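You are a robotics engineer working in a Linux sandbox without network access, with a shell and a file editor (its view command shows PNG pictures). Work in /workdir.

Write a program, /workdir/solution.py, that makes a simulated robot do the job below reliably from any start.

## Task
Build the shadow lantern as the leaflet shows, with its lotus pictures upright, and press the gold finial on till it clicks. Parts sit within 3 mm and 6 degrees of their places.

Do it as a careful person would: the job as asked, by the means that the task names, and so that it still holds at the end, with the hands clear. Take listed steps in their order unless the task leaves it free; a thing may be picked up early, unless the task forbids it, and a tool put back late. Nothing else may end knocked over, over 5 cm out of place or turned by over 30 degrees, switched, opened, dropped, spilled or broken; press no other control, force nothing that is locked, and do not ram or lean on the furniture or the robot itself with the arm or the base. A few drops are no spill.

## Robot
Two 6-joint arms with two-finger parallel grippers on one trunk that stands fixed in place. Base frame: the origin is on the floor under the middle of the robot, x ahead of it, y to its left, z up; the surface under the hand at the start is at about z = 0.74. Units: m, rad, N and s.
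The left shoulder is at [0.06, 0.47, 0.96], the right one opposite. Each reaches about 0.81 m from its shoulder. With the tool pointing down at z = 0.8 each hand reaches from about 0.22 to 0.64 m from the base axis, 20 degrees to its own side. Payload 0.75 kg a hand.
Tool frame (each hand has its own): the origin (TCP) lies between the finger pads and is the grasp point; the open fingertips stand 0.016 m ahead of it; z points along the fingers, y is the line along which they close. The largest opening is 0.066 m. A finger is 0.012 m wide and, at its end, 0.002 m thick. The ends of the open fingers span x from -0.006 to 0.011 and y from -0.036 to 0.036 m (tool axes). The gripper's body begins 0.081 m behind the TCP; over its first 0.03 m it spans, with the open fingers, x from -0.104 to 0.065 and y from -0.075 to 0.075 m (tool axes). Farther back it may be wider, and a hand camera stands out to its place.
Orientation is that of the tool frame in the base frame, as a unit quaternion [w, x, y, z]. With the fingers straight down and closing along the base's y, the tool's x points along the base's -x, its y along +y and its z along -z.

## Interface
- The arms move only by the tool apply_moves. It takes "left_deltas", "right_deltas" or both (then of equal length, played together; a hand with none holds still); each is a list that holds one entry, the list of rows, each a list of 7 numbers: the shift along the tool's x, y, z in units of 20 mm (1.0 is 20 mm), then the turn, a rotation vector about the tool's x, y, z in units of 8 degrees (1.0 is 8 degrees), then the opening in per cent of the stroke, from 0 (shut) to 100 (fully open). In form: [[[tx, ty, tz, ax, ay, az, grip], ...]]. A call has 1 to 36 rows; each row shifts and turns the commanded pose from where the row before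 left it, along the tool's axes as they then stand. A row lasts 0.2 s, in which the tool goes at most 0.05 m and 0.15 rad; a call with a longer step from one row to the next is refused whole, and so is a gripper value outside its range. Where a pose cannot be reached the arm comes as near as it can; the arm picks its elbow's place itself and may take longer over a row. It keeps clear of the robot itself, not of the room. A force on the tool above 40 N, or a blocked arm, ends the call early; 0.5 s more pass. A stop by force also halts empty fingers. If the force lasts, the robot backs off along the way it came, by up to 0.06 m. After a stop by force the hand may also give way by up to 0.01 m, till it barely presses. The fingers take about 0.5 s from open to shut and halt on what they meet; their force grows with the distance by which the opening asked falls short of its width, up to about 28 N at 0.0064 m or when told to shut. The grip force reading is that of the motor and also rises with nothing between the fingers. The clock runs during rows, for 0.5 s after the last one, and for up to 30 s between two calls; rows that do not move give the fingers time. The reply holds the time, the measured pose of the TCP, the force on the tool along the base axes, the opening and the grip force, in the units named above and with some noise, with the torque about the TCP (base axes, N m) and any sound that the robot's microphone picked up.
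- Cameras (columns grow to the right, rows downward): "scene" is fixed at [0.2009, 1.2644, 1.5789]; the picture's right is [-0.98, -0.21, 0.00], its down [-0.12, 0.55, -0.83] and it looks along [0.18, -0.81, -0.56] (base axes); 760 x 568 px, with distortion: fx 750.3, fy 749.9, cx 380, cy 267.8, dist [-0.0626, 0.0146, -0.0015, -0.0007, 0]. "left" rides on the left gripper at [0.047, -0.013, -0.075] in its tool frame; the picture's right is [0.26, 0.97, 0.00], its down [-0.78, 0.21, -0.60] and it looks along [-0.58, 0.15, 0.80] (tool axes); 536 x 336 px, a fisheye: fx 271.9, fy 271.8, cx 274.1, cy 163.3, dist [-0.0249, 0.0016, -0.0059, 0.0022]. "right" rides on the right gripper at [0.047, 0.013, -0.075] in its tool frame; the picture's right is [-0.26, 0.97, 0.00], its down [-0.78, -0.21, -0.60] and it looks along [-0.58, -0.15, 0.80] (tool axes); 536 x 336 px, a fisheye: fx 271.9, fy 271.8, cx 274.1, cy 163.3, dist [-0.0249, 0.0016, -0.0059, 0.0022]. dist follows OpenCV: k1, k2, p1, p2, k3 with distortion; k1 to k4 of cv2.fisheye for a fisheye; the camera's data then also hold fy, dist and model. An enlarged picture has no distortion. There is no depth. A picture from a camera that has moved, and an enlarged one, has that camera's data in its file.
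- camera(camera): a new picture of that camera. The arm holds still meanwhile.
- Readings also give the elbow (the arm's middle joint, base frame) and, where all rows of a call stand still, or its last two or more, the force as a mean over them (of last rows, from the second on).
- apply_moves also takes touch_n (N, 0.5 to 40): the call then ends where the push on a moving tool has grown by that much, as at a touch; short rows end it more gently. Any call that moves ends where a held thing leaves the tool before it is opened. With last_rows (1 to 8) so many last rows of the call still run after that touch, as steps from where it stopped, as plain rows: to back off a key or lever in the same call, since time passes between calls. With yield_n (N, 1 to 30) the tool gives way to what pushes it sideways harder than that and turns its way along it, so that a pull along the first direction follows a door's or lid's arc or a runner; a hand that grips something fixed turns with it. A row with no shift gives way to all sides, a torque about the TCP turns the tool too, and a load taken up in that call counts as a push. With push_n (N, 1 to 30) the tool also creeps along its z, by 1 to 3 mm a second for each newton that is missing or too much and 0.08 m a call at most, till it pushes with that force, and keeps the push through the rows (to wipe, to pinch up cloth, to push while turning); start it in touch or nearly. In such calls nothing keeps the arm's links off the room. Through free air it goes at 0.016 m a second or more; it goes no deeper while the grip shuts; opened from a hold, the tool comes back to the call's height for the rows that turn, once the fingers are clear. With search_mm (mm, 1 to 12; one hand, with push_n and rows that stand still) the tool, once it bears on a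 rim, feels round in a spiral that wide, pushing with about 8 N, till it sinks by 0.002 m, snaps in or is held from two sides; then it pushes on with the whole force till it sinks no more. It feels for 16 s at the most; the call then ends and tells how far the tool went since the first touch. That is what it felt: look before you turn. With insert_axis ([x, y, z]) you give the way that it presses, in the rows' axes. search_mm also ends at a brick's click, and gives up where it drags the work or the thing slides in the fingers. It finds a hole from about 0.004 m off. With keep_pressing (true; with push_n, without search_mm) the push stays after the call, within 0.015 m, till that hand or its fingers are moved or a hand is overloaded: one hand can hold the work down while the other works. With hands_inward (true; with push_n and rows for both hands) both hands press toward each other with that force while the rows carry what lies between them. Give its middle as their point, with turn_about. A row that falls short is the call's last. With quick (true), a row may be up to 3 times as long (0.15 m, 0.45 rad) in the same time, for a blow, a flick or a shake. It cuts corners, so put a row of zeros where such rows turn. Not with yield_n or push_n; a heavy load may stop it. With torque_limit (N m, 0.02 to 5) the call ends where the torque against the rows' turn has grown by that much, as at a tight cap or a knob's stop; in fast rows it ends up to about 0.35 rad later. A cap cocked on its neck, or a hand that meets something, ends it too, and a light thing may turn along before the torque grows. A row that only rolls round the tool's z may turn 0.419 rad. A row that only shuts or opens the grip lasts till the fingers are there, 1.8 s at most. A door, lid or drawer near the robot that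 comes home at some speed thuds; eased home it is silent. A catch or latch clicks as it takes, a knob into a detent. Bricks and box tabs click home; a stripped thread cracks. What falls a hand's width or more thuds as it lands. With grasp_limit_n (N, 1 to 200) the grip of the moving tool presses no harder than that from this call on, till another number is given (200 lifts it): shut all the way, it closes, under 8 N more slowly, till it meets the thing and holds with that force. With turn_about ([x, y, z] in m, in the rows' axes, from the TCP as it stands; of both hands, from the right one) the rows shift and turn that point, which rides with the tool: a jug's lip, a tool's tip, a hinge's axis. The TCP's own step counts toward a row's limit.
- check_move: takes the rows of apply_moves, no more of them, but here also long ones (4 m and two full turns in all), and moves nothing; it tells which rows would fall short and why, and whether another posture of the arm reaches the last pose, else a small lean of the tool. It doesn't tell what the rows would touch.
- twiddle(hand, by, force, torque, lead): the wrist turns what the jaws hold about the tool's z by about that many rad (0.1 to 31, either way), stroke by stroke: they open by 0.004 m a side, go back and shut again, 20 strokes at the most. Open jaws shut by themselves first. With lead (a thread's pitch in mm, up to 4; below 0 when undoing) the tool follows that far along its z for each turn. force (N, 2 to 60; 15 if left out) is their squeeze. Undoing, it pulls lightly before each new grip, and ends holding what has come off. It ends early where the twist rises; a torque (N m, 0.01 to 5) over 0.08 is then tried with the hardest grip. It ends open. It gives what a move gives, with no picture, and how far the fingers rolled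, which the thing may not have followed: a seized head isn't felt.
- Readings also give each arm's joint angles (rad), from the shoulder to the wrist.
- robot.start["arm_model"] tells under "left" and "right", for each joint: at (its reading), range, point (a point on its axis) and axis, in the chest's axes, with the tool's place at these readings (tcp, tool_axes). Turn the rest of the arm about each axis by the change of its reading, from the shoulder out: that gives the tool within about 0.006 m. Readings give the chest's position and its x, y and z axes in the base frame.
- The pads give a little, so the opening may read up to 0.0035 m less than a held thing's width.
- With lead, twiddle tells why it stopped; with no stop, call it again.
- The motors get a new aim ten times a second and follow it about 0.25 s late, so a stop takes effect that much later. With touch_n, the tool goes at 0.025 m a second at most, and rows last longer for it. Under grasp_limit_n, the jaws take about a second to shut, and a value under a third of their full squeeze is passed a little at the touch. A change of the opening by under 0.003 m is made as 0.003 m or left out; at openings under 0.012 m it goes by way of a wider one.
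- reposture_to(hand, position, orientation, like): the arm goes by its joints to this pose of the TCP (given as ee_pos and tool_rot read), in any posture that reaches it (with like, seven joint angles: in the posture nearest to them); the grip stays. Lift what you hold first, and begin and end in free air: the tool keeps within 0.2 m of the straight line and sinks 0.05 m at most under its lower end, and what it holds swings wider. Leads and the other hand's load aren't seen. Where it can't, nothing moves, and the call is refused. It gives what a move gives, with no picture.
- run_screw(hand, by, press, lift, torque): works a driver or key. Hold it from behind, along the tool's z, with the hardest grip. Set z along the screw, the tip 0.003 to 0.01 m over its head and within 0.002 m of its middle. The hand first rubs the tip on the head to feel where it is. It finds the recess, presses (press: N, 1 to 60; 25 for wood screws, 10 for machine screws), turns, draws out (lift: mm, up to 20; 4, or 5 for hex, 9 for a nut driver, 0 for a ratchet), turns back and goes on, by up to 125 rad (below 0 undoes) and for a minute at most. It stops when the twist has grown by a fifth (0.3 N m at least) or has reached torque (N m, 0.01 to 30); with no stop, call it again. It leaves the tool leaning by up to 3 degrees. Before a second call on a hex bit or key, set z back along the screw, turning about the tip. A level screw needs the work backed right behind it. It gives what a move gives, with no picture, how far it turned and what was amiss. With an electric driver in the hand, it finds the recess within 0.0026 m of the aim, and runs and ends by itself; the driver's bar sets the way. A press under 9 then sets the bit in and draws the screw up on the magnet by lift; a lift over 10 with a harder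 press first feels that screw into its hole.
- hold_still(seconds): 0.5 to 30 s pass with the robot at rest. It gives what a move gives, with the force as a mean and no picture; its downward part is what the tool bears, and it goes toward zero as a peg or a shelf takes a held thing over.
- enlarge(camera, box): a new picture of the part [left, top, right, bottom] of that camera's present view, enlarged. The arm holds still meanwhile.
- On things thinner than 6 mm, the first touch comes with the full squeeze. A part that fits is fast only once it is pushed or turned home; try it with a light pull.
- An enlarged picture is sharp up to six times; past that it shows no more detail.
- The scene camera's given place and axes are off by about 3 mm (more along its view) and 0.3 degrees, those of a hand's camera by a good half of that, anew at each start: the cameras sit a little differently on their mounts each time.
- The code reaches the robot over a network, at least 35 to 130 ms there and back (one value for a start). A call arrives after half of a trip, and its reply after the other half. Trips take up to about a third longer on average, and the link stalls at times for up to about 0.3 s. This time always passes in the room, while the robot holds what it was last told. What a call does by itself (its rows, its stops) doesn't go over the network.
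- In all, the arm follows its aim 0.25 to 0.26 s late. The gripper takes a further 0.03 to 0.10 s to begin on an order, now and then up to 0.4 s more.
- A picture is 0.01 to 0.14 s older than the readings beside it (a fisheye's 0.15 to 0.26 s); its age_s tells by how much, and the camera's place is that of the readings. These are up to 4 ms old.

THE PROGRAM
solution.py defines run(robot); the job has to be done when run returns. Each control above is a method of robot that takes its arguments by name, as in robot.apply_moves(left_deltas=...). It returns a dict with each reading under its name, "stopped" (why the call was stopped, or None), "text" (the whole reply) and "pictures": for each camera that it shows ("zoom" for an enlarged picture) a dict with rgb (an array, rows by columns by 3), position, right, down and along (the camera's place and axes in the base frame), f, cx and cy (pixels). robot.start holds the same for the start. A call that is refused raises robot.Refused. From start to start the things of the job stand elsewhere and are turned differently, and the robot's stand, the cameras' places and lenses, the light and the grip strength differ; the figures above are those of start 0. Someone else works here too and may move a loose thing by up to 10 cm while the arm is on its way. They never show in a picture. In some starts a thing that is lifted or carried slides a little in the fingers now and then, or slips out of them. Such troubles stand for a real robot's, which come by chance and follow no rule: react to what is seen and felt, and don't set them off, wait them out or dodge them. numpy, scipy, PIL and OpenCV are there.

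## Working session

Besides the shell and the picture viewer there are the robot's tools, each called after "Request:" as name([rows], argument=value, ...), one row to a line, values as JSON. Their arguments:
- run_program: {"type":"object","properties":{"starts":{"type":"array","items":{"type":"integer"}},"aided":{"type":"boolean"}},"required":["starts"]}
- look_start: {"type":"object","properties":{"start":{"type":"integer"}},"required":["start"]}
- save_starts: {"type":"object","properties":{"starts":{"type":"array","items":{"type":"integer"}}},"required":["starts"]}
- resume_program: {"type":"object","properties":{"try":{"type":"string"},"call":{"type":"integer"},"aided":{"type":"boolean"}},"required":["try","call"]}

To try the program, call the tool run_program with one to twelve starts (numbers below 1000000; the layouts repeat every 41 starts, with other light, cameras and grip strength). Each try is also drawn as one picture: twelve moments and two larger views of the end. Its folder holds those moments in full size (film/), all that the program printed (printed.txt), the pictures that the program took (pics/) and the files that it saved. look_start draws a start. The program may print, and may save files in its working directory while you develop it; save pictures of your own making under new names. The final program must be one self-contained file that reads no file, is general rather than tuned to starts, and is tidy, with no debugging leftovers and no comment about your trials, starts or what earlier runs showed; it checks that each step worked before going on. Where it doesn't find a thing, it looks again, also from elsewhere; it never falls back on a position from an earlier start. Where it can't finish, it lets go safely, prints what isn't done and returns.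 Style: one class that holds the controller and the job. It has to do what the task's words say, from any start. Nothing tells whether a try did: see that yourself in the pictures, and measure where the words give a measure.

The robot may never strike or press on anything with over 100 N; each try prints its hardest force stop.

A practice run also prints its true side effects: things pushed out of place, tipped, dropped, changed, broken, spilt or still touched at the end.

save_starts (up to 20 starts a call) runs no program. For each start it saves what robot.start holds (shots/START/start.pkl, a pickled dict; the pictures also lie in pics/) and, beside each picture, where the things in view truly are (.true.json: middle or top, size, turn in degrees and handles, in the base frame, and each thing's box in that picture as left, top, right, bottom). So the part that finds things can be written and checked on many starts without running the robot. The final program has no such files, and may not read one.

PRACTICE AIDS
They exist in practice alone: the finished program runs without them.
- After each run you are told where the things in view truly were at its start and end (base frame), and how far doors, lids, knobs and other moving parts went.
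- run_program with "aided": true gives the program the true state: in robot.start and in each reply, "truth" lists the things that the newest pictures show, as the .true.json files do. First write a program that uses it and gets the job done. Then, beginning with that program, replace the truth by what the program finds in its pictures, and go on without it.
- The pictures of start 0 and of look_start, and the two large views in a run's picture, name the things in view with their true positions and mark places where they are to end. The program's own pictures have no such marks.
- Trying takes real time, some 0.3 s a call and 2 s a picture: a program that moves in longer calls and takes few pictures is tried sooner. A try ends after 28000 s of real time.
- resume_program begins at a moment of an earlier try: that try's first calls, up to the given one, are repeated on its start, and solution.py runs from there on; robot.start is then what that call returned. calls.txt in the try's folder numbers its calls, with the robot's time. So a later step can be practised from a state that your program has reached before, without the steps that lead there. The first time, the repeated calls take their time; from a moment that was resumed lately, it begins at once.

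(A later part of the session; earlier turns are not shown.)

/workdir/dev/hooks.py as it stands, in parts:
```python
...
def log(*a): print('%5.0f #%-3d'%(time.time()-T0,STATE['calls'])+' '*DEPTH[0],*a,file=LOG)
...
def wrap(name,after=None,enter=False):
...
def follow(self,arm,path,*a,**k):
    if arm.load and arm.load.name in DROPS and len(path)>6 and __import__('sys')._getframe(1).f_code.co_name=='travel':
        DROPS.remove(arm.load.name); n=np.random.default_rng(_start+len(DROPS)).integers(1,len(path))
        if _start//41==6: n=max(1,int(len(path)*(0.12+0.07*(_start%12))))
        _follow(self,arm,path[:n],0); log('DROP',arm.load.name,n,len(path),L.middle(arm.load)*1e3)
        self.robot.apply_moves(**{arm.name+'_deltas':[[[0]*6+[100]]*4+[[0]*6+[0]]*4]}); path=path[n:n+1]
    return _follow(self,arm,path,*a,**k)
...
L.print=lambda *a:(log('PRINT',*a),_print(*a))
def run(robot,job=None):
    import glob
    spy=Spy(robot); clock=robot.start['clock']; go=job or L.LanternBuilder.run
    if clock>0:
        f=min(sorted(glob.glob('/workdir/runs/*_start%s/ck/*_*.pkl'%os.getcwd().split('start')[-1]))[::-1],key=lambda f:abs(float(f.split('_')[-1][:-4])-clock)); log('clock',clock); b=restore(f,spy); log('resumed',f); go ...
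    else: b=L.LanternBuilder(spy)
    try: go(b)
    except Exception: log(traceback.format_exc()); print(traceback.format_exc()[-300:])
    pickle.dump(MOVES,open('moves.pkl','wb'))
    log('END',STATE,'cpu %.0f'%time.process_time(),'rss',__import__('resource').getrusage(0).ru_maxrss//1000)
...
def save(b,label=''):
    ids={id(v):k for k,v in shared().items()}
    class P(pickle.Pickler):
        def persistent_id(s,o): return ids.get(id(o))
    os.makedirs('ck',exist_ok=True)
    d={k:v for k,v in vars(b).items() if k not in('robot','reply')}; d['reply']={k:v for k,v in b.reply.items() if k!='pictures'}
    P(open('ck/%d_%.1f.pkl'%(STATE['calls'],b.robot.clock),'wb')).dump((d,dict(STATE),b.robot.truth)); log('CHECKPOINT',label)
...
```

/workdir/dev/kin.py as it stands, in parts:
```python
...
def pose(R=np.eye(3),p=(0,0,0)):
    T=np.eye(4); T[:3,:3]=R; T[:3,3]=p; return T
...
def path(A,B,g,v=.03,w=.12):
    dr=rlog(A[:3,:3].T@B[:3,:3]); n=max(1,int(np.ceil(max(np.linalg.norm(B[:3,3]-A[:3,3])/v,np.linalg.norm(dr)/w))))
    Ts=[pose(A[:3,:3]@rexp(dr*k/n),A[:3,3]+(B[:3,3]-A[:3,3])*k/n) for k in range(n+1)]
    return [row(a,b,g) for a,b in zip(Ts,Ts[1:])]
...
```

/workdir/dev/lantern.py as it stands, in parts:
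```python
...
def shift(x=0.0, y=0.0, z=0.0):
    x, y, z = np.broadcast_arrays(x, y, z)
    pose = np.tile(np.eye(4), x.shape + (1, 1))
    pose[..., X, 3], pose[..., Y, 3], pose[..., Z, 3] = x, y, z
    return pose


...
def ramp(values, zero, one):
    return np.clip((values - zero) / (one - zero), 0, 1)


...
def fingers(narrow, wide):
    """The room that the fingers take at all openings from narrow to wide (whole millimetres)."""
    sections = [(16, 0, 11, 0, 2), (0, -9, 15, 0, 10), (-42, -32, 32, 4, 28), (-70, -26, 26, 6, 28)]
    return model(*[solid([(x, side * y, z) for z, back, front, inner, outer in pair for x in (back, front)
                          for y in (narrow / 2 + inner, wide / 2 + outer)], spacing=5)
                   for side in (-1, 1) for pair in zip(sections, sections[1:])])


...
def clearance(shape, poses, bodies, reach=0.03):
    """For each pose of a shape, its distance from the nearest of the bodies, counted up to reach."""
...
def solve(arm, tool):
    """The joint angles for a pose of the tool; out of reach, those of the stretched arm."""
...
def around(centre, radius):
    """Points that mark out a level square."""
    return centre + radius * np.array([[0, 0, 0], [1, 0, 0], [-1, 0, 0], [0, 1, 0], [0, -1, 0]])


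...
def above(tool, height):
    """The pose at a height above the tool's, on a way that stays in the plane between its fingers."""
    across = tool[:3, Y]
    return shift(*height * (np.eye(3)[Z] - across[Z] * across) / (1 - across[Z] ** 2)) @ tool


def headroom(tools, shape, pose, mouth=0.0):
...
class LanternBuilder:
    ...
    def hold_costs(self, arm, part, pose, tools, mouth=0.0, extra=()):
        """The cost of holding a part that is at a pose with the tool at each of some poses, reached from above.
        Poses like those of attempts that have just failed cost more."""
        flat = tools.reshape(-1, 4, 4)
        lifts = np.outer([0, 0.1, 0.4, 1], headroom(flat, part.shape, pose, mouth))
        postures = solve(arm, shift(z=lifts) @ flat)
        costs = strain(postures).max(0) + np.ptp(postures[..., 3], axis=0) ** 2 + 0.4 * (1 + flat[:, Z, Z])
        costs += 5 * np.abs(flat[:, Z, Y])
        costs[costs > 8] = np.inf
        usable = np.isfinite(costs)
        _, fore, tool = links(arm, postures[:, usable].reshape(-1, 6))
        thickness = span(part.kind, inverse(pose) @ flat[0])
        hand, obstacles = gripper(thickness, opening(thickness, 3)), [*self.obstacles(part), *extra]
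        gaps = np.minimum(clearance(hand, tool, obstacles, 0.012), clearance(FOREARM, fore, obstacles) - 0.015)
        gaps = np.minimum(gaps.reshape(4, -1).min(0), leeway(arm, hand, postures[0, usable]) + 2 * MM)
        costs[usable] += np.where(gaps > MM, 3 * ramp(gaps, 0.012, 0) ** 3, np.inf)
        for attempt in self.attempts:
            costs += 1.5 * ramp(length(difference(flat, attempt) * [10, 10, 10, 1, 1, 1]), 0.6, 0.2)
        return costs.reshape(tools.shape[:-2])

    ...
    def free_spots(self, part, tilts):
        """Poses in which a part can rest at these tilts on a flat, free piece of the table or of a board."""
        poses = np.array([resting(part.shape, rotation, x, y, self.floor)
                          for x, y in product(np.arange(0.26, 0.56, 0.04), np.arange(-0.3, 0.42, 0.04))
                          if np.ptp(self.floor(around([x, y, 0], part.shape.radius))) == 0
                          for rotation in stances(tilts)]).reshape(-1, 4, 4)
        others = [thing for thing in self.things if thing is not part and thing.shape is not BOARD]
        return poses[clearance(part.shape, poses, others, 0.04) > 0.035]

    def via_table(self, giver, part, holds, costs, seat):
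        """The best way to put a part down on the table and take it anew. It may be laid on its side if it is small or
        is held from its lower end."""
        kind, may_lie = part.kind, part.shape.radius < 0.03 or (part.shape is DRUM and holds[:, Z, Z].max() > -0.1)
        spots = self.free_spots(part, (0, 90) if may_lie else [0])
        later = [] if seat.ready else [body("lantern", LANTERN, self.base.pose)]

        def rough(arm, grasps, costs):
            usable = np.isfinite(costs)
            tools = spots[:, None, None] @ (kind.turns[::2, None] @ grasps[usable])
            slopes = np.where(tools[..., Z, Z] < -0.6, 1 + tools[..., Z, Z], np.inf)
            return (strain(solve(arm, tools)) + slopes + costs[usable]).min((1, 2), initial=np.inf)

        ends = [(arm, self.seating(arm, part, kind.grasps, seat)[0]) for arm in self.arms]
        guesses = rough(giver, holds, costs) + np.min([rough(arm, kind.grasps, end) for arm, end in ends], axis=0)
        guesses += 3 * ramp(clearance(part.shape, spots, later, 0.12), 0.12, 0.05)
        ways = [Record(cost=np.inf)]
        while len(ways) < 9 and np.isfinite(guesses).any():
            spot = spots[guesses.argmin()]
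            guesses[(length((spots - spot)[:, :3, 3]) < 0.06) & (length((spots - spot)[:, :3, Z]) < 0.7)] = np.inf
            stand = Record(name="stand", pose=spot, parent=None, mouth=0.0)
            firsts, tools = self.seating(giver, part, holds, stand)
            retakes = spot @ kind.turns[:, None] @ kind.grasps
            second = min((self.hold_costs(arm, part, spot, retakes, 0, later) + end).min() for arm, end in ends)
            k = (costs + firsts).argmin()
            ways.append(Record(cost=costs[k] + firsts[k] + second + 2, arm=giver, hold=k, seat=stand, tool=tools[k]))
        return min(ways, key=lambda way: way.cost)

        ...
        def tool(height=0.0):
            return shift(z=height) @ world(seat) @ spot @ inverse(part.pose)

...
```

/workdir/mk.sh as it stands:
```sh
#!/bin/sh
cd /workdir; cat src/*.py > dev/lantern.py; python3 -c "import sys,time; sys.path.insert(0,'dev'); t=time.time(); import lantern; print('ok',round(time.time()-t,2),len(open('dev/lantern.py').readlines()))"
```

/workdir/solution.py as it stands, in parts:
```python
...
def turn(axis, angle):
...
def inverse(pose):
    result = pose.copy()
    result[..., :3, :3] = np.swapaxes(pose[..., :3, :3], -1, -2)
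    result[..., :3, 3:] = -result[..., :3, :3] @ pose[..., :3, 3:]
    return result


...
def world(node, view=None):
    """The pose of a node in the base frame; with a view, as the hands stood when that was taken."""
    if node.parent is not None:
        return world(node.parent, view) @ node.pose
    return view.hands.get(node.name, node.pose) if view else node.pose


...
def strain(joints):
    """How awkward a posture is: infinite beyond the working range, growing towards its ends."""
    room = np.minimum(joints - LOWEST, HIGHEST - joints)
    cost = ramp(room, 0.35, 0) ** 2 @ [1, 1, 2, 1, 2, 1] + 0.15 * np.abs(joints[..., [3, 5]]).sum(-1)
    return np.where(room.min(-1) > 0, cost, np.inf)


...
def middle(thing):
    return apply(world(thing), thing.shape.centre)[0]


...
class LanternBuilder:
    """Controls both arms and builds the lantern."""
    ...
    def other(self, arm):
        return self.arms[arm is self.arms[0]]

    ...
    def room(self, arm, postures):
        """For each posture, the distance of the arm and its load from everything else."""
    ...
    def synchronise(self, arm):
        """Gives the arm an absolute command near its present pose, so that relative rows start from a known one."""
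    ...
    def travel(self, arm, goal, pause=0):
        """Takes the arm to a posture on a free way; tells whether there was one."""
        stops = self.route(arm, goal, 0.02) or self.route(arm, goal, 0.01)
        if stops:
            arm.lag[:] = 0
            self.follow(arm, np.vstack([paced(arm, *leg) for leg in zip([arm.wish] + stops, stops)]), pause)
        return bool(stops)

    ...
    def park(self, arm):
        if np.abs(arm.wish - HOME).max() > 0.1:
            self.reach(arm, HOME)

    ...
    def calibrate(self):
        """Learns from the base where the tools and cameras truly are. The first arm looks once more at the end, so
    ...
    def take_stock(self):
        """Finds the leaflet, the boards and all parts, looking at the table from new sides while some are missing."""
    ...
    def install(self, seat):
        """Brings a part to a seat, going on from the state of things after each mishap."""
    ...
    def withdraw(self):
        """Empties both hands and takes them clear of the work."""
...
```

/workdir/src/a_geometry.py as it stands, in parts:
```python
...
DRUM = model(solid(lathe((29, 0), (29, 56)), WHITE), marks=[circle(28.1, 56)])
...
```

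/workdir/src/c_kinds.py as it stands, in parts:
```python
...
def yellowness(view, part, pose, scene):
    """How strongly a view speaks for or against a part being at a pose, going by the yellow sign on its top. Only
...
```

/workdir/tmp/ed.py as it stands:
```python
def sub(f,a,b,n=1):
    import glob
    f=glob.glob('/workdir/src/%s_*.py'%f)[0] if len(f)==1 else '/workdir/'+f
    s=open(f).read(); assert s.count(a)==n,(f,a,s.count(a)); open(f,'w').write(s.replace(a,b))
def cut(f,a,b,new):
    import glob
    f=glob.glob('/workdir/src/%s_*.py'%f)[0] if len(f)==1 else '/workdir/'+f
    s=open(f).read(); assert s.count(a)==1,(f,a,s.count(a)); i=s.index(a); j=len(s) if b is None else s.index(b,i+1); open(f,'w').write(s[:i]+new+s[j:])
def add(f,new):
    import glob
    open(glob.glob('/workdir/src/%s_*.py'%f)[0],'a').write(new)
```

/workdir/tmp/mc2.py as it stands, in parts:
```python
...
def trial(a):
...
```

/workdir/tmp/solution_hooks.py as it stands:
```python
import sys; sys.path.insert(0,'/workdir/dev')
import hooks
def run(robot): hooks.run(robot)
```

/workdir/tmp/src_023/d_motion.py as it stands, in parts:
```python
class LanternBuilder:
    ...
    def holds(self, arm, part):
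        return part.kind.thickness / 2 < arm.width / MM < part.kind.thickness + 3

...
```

```bash
cd /workdir/tmp; cat > e27.py <<'E'
from ed import *
sub('c','''    """The pose at a height above the tool's, on a way that stays in the plane between its fingers."""
    across = tool[:3, Y]
    return shift(*height * (np.eye(3)[Z] - across[Z] * across) / (1 - across[Z] ** 2)) @ tool
''','''    """The pose at a height above the tool's, on a way that stays in the plane between its fingers."""
    slant = tool[..., Z, Y]
    way = [height * ((axis == Z) - slant * tool[..., axis, Y]) / np.maximum(1 - slant ** 2, 0.1) for axis in (X, Y, Z)]
    return shift(*way) @ tool
''')
sub('f','''        postures = solve(arm, shift(z=lifts) @ flat)
''','''        postures = solve(arm, np.vstack([shift(z=lifts) @ flat, above(flat, 0.85 * lifts[2:])]))
''')
sub('f','''        costs[costs > 8] = np.inf
''','''        costs[(costs > 8) | (np.abs(flat[:, Z, Y]) > 0.92)] = np.inf
''')
sub('f','gaps.reshape(4, -1).min(0), leeway','gaps.reshape(6, -1).min(0), leeway')
sub('f','''        while len(ways) < 9 and np.isfinite(guesses).any():
''','''        while len(ways) < (9 if min(way.cost for way in ways) < np.inf else 40) and np.isfinite(guesses).any():
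''')
E
python3 e27.py && ../mk.sh && awk 'length>120' ../dev/lantern.py; time OMP_NUM_THREADS=1 timeout 560 python3 mc2.py di,dl,ro,ru 2 2>&1 | cut -c1-230
```

```text
ok 0.46 1856
FAIL there is no way to b (1, 'di', 1) [274.0, -100.0, 768.0] ax[0.0, -0.0, -1.0] [('base', 6)] pick [0.3 0. ] | drum  Rt4.2
FAIL there is no way to b (2, 'di', 0) [566.0, -189.0, 768.0] ax[-0.0, 0.0, -1.0] [('panel 3', 34), ('panel 4', 33), ('panel rack', 28), ('leaflet', 29)] pick [inf 1.1] | drum 
FAIL there is no way to b (7, 'di', 0) [653.0, -303.0, 768.0] ax[0.0, -0.0, -1.0] [] pick [inf 0.6] | drum 
FAIL there is no way to b (22, 'di', 0) [304.0, -243.0, 768.0] ax[0.0, -0.0, -1.0] [] pick [inf 0.1] | drum  Rt4.4
FAIL there is no way to b (10, 'dl', 1) [207.0, -108.0, 769.0] ax[0.0, -1.0, 0.0] [('platform', 7)] pick [inf inf] | drum 
FAIL there is no way to b (0, 'ro', 1) [434.0, 390.0, 774.0] ax[0.5, -0.3, -0.8] [('post  rack', 16)] pick [inf inf] | roof 
FAIL there is no way to b (4, 'ro', 1) [344.0, 184.0, 774.0] ax[0.0, -0.5, -0.8] [('post 3', 37), ('finial 1', 13)] pick [5.9 inf] | roof 
FAIL there is no way to b (5, 'ro', 0) [347.0, 362.0, 774.0] ax[0.2, -0.5, -0.8] [('post  rack', 10)] pick [inf inf] | roof 
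FAIL there is no way to b (5, 'ro', 1) [297.0, 261.0, 773.0] ax[0.3, -0.5, -0.8] [('post 3', 31), ('panel 3', 37), ('finial 1', 27), ('platform', 24)] pick [inf inf] | roof 
FAIL there is no way to b (6, 'ro', 0) [363.0, 378.0, 774.0] ax[0.5, -0.2, -0.8] [] pick [inf inf] | roof 
FAIL there is no way to b (6, 'ro', 1) [328.0, 529.0, 774.0] ax[0.1, 0.5, -0.8] [] pick [4.8 inf] | roof  Lh14.2 Lh9.5
FAIL there is no way to b (10, 'ro', 0) [338.0, 388.0, 774.0] ax[0.3, -0.5, -0.8] [] pick [5.1 inf] | roof  Lh15.6 Lh9.5
FAIL there is no way to b (10, 'ro', 1) [351.0, 342.0, 774.0] ax[0.5, 0.3, -0.8] [('base', 22), ('post 3', 33), ('finial 1', 8)] pick [4.8 inf] | roof  Lh14.3 Lh9.5
FAIL there is no way to b (16, 'ro', 1) [465.0, 467.0, 764.0] ax[0.5, -0.2, -0.8] [] pick [inf inf] | roof 
FAIL there is no way to b (19, 'ro', 0) [335.0, 280.0, 774.0] ax[-0.5, -0.0, -0.8] [('finial 1', 20), ('post  rack', 15)] pick [inf inf] | roof 
FAIL there is no way to b (19, 'ro', 1) [339.0, 223.0, 774.0] ax[0.0, -0.5, -0.8] [('finial 1', 20), ('post  rack', 23)] pick [inf inf] | roof 
FAIL there is no way to b (20, 'ro', 1) [263.0, 354.0, 774.0] ax[-0.5, -0.0, -0.8] [('platform', 36)] pick [inf inf] | roof 
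FAIL there is no way to b (22, 'ro', 0) [296.0, 395.0, 774.0] ax[0.5, -0.3, -0.8] [('finial 1', 38), ('platform', 22)] pick [inf inf] | roof 
FAIL there is no way to b (25, 'ro', 0) [319.0, 457.0, 764.0] ax[0.5, -0.1, -0.8] [] pick [inf inf] | roof 
FAIL there is no way to b (28, 'ro', 1) [399.0, 216.0, 774.0] ax[0.4, -0.4, -0.8] [('post 3', 24), ('panel 1', 33), ('panel 3', 33)] pick [inf inf] | roof 
Counter({('dl', 'ok'): 57, ('ru', 'ok'): 57, ('di', 'ok'): 54, ('ro', 'ok'): 43, ('ro', 'FAIL'): 15, ('di', 'FAIL'): 4, ('dl', 'FAIL'): 1})
real	2m49.491s
user	5m23.391s
sys	0m8.341s
```

```bash
cd /workdir/tmp; cat > d7.py <<'E'
from mc2 import *
def vt(o,s,giver,part,holds,costs,seat):
    r=o(s,giver,part,holds,costs,seat)
    k=getattr(r,'hold',0); sp=s.free_spots(part,(0,90) if part.shape is DRUM else [0])
    print('  via_table',giver.name,len(holds),'cost',r.cost,'hold z',holds[k][:3,2].round(2).tolist(),'y',holds[k][:3,1].round(2).tolist(),holds[k][:3,3].round(3).tolist(),'spots',len(sp), r.seat.pose[:3,3].round(2).tolist() if r.cost<99 else sp[:,:2,3].round(2).tolist()[:8])
    return r
w('via_table',vt)
for a in (1,'di',1),(22,'di',0),(6,'ro',1),(10,'ro',0): print(trial(a))
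E
python3 d7.py 2>&1 | cut -c1-250
```

```text
  via_table left 14 cost 4.238508818362957 hold z [-0.71, 0.0, 0.71] y [0.0, 1.0, 0.0] [0.001, 0.0, 0.009] spots 125 [0.33, 0.2, 0.78]
  via_table right 14 cost 4.220898728463567 hold z [-0.5, 0.0, 0.87] y [-0.0, -1.0, -0.0] [0.005, -0.0, 0.012] spots 125 [0.54, -0.33, 0.77]
  via_table right 1 cost inf hold z [0.13, 0.48, 0.87] y [-0.97, 0.26, -0.0] [-0.001, -0.004, 0.012] spots 125 [[0.26, -0.3], [0.26, -0.27], [0.25, -0.28], [0.24, -0.29], [0.23, -0.3], [0.24, -0.31], [0.25, -0.32], [0.26, -0.33]]
('di', 'FAIL there is no way to b', "(1, 'di', 1) [274.0, -100.0, 768.0] ax[0.0, -0.0, -1.0] [('base', 6)] pick [0.3 0. ]", ['| drum ', 'Rt4.2'])
  via_table right 14 cost 4.416365912413715 hold z [-0.5, 0.0, 0.87] y [-0.0, -1.0, -0.0] [0.005, -0.0, 0.012] spots 288 [0.26, -0.01, 0.77]
  via_table right 1 cost inf hold z [0.43, 0.25, 0.87] y [-0.5, 0.87, 0.0] [-0.004, -0.002, 0.012] spots 288 [[0.26, -0.3], [0.26, -0.27], [0.25, -0.28], [0.24, -0.29], [0.23, -0.3], [0.24, -0.31], [0.25, -0.32], [0.26, -0.33]]
('di', 'FAIL there is no way to b', "(22, 'di', 0) [304.0, -243.0, 768.0] ax[0.0, -0.0, -1.0] [] pick [inf 0.1]", ['| drum ', 'Rt4.4'])
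  via_table left 42 cost inf hold z [-0.5, 0.87, 0.0] y [-0.0, -0.0, 1.0] [0.065, -0.042, 0.003] spots 0 []
  via_table left 1 cost inf hold z [-0.87, 0.5, -0.0] y [-0.0, -0.0, 1.0] [0.065, -0.042, 0.003] spots 0 []
  via_table right 1 cost inf hold z [0.0, -0.0, -1.0] y [0.71, -0.71, -0.0] [-0.002, -0.002, 0.048] spots 0 []
('ro', 'FAIL there is no way to b', "(6, 'ro', 1) [328.0, 529.0, 774.0] ax[0.1, 0.5, -0.8] [] pick [4.8 inf]", ['| roof ', 'Lh14.2', 'Lh9.5'])
  via_table left 42 cost inf hold z [-0.5, 0.87, 0.0] y [-0.0, -0.0, 1.0] [0.065, -0.042, 0.003] spots 0 []
  via_table left 1 cost inf hold z [0.87, 0.5, 0.0] y [-0.0, 0.0, 1.0] [-0.042, -0.065, 0.003] spots 0 []
  via_table right 1 cost inf hold z [0.07, 0.25, -0.97] y [-0.97, 0.26, -0.0] [0.0, 0.001, 0.048] spots 0 []
('ro', 'FAIL there is no way to b', "(10, 'ro', 0) [338.0, 388.0, 774.0] ax[0.3, -0.5, -0.8] [] pick [5.1 inf]", ['| roof ', 'Lh15.6', 'Lh9.5'])
```

```bash
cd /workdir/tmp; cat > e28.py <<'E'
from ed import *
sub('f','around([x, y, 0], part.shape.radius))) == 0','around([x, y, 0], min(part.shape.radius, 0.05)))) == 0')
sub('f','slopes = np.where(tools[..., Z, Z] < -0.6, 1 + tools[..., Z, Z], np.inf)','slopes = 1 + tools[..., Z, Z] + 20 * ramp(tools[..., Z, Z], -0.6, 0)')
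sub('f','''        return poses[clearance(part.shape, poses, others, 0.04) > 0.035]''','''        gaps = clearance(part.shape, poses, others, 0.04)
        return poses[gaps > (0.035 if (gaps > 0.035).sum() > 5 else 0.015)]''')
E
python3 e28.py && ../mk.sh && awk 'length>120' ../dev/lantern.py; python3 d7.py 2>&1 | grep -v via_table | cut -c1-250; time OMP_NUM_THREADS=1 timeout 560 python3 t2.py > t2_new.txt 2>&1; cut -c1-200 t2_new.txt
```

```text
ok 0.43 1857
('di', 'ok', "(1, 'di', 1) [274.0, -100.0, 768.0] ax[0.0, -0.0, -1.0] [('base', 6)] pick [0.3 0. ] cpu6", ['| drum ', 'Rt4.2', 'Rt4.1', '| drum ', 'R1.2', 'R0.7'])
('di', 'ok', "(22, 'di', 0) [304.0, -243.0, 768.0] ax[0.0, -0.0, -1.0] [] pick [inf 0.1] cpu4", ['| drum ', 'Rt4.4', 'Rt3.9', '| drum ', 'R1.0', 'R0.7'])
('ro', 'FAIL there is no way to b', "(6, 'ro', 1) [328.0, 529.0, 774.0] ax[0.1, 0.5, -0.8] [] pick [4.8 inf]", ['| roof ', 'Lh14.2', 'Lh9.5'])
('ro', 'ok', "(10, 'ro', 0) [338.0, 388.0, 774.0] ax[0.3, -0.5, -0.8] [] pick [5.1 inf] cpu2", ['| roof ', 'Lh15.6', 'Lh9.5', 'Rt2.2', '| roof ', 'L0.1', 'L0.0'])
0 ok 508s cpu5
1 ok 483s cpu12
2 ok 484s cpu4
3 ok 500s cpu12
4 ok 522s cpu11| finia Lt5.5 Lt3.8 
5 ok 494s cpu5
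6 ok 532s cpu11| tea l Rt3.5 Rt3.2 
7 ok 536s cpu10| tea l Rt4.6 Rt4.5 | drum Rt6.5 Rt2.4 | panel R4.2 R3.3 
8 ok 498s cpu5
9 ok 511s cpu5| panel Rh4.1 Rh3.4 L1.4 | panel R4.5 R3.6 
10 ok 533s cpu14| tea l Rt3.4 Rt3.3 | tea l L4.9 L4.5 
11 ok 522s cpu16| tea l Rt5.3 Rt7.4 | tea l Rt5.3 R4.3 | finia L5.0 L1.1
12 ok 550s cpu20| tea l Lt7.7 Lt5.4 | tea l Rt6.6 Rt5.8 
13 ok 538s cpu12| tea l Lt5.0 Lt4.6 | panel Rh6.6 Rh5.9 L4.2 
14 ok 525s cpu14| finia Rt4.3 Rt3.6 
15 ok 549s cpu11| tea l R5.0 R4.4 | draw DT9 | tea l Rt6.1 Rt5.0 
16 ok 535s cpu9| tea l Lt6.2 Lt5.7 | panel Rh5.2 Rh4.6 L2.8 
17 ok 532s cpu11| tea l Rt6.4 Rt6.3 | tea l R4.1 R2.9 
18 ok 537s cpu9| draw DT9 | tea l Rt4.1 Rt3.4 
19 ok 522s cpu16| finia Lt7.1 Lt4.0 
20 ok 510s cpu12| finia Lt5.8 Lt4.6 
21 ok 507s cpu10| finia Lt5.7 Lt4.7 
22 ok 494s cpu5| panel R4.1 R3.1 
23 ok 544s cpu14| tea l Rt6.1 Rt5.0 | finia Lt8.2 Lt5.9 
24 ok 495s cpu10| panel Rh4.2 Rh3.6 L2.2 
25 ok 496s cpu5
26 ok 550s cpu10| tea l Rt4.2 Rt5.3 
28 ok 510s cpu4
29 ok 496s cpu5
real	2m28.997s
user	4m43.467s
sys	0m2.248s
```

```bash
cd /workdir; cat >> dev/hooks.py <<'E'

# forced tumbles (starts with start//41 in 7,8): the part is let go tilted, then has to be recovered
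class Enough(Exception): pass
TUMBLES={'drum 1':3,'roof 1':3} if _start//41==7 else {'roof 1':4} if _start//41==8 else {}
HOMES={}
_place=L.LanternBuilder.place
def place(self,arm,way):
    part=arm.load
    if way.seat.parent is None or part.name not in TUMBLES: return _place(self,arm,way)
    log('READY',part.name,TUMBLES[part.name])
    if not TUMBLES[part.name]:
        if part.name=='roof 1': raise Enough()
        return _place(self,arm,way)
    TUMBLES[part.name]-=1; rng=np.random.default_rng([_start,TUMBLES[part.name]]); c=HOMES[part.name]; e=self.base.pose[:2,3]; roof=part.name=='roof 1'
    self.park(self.other(arm)); keep,self.keep_out=self.keep_out,[]
    for _ in range(3000):
        x,y=c+rng.uniform(0,1)*(e-c)+rng.normal(0,.04,2); tilt=rng.uniform(88,115) if roof else rng.uniform(100,150)
        P=L.shift(x,y,rng.uniform(.85,.9))@L.turn(2,rng.uniform(0,7))@L.turn(0,np.radians(tilt))@L.turn(2,rng.integers(4)*np.pi/2 if roof else rng.uniform(0,7))
        q=L.solve(arm,P@L.inverse(part.pose))
        if not np.isfinite(L.strain(q)) or x<.27: continue
        low=L.shift(z=.79-P[2,3])@P
        if L.clearance(part.shape,low[None],[t for t in self.things if t is not part and t.shape is not L.BOARD],.05)[0]<.03: continue
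        if self.room(arm,q[None])[0]>.02 and self.travel(arm,q,2): break
    self.keep_out=keep; log('DROP',part.name,L.middle(part)*1e3,'tilt %.0f'%tilt)
    self.robot.apply_moves(**{arm.name+'_deltas':[[[0]*6+[100]]*5+[[0]*6+[0]]*12]})
    self.follow(arm,[],pause=2)
    raise RuntimeError('it was not dropped')
L.LanternBuilder.place=place
wrap('recover',lambda s,r:save(s,'recovered') or None)
_turn=L.turn_over_if_wrong
def turn_over(views,part,scene):
    if part.kind.sign is not None:
        pv=L.shift(*part.shape.solids[0].centre); over=pv@L.turn(0,np.pi)@L.inverse(pv)
        log(' sign',part.name,[[round(float(L.yellowness(v,part,world(part,v)@c,scene)),2) for v in views] for c in(np.eye(4),over)],[v.name for v in views])
    r=_turn(views,part,scene)
    if r: log(' TURNED',part.name)
    return r
L.turn_over_if_wrong=turn_over
def tumble_job(b):
    try:
        if not b.things:
            for a in b.arms: b.synchronise(a)
            b.calibrate(); b.take_stock()
        for seat in b.seats[2],b.seats[-2]:
            part=[p for p in b.parts if p.kind is seat.kind][0]; HOMES[part.name]=L.middle(part)[:2]
            if part.name not in TUMBLES or seat.part: continue
            for k in range(2):
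                before=TUMBLES[part.name]
                try: b.install(seat); break
                except LookupError as e:
                    L.print('GAVE UP',e)
                    if TUMBLES[part.name]==before or before-TUMBLES[part.name]==1: break
            if any(a.load for a in b.arms): b.withdraw()
    except Enough: L.print('ENOUGH')
    b.withdraw()
E
sed -i "s/^def run(robot,job=None):/def run(robot,job=None):\n    if TUMBLES: job=tumble_job/" dev/hooks.py
sed -i "s/def pose_text(T): return .*/def pose_text(T): return '%s ax%s%s'%(np.round(T[:3,3]*1e3,1),np.round(np.degrees(T[:2,2]),1),' DOWN' if T[2,2]<-.3 else '')/" dev/hooks.py
printf "import sys; sys.path.insert(0,'/workdir/dev')\nimport hooks\ndef run(robot): hooks.run(robot)\n" > tmp/solution_hooks.py; cp tmp/solution_hooks.py solution.py; cd tmp; python3 -c "
import sys; sys.path.insert(0,'/workdir/dev'); import hooks; print('ok')"
```

```text
ok
```

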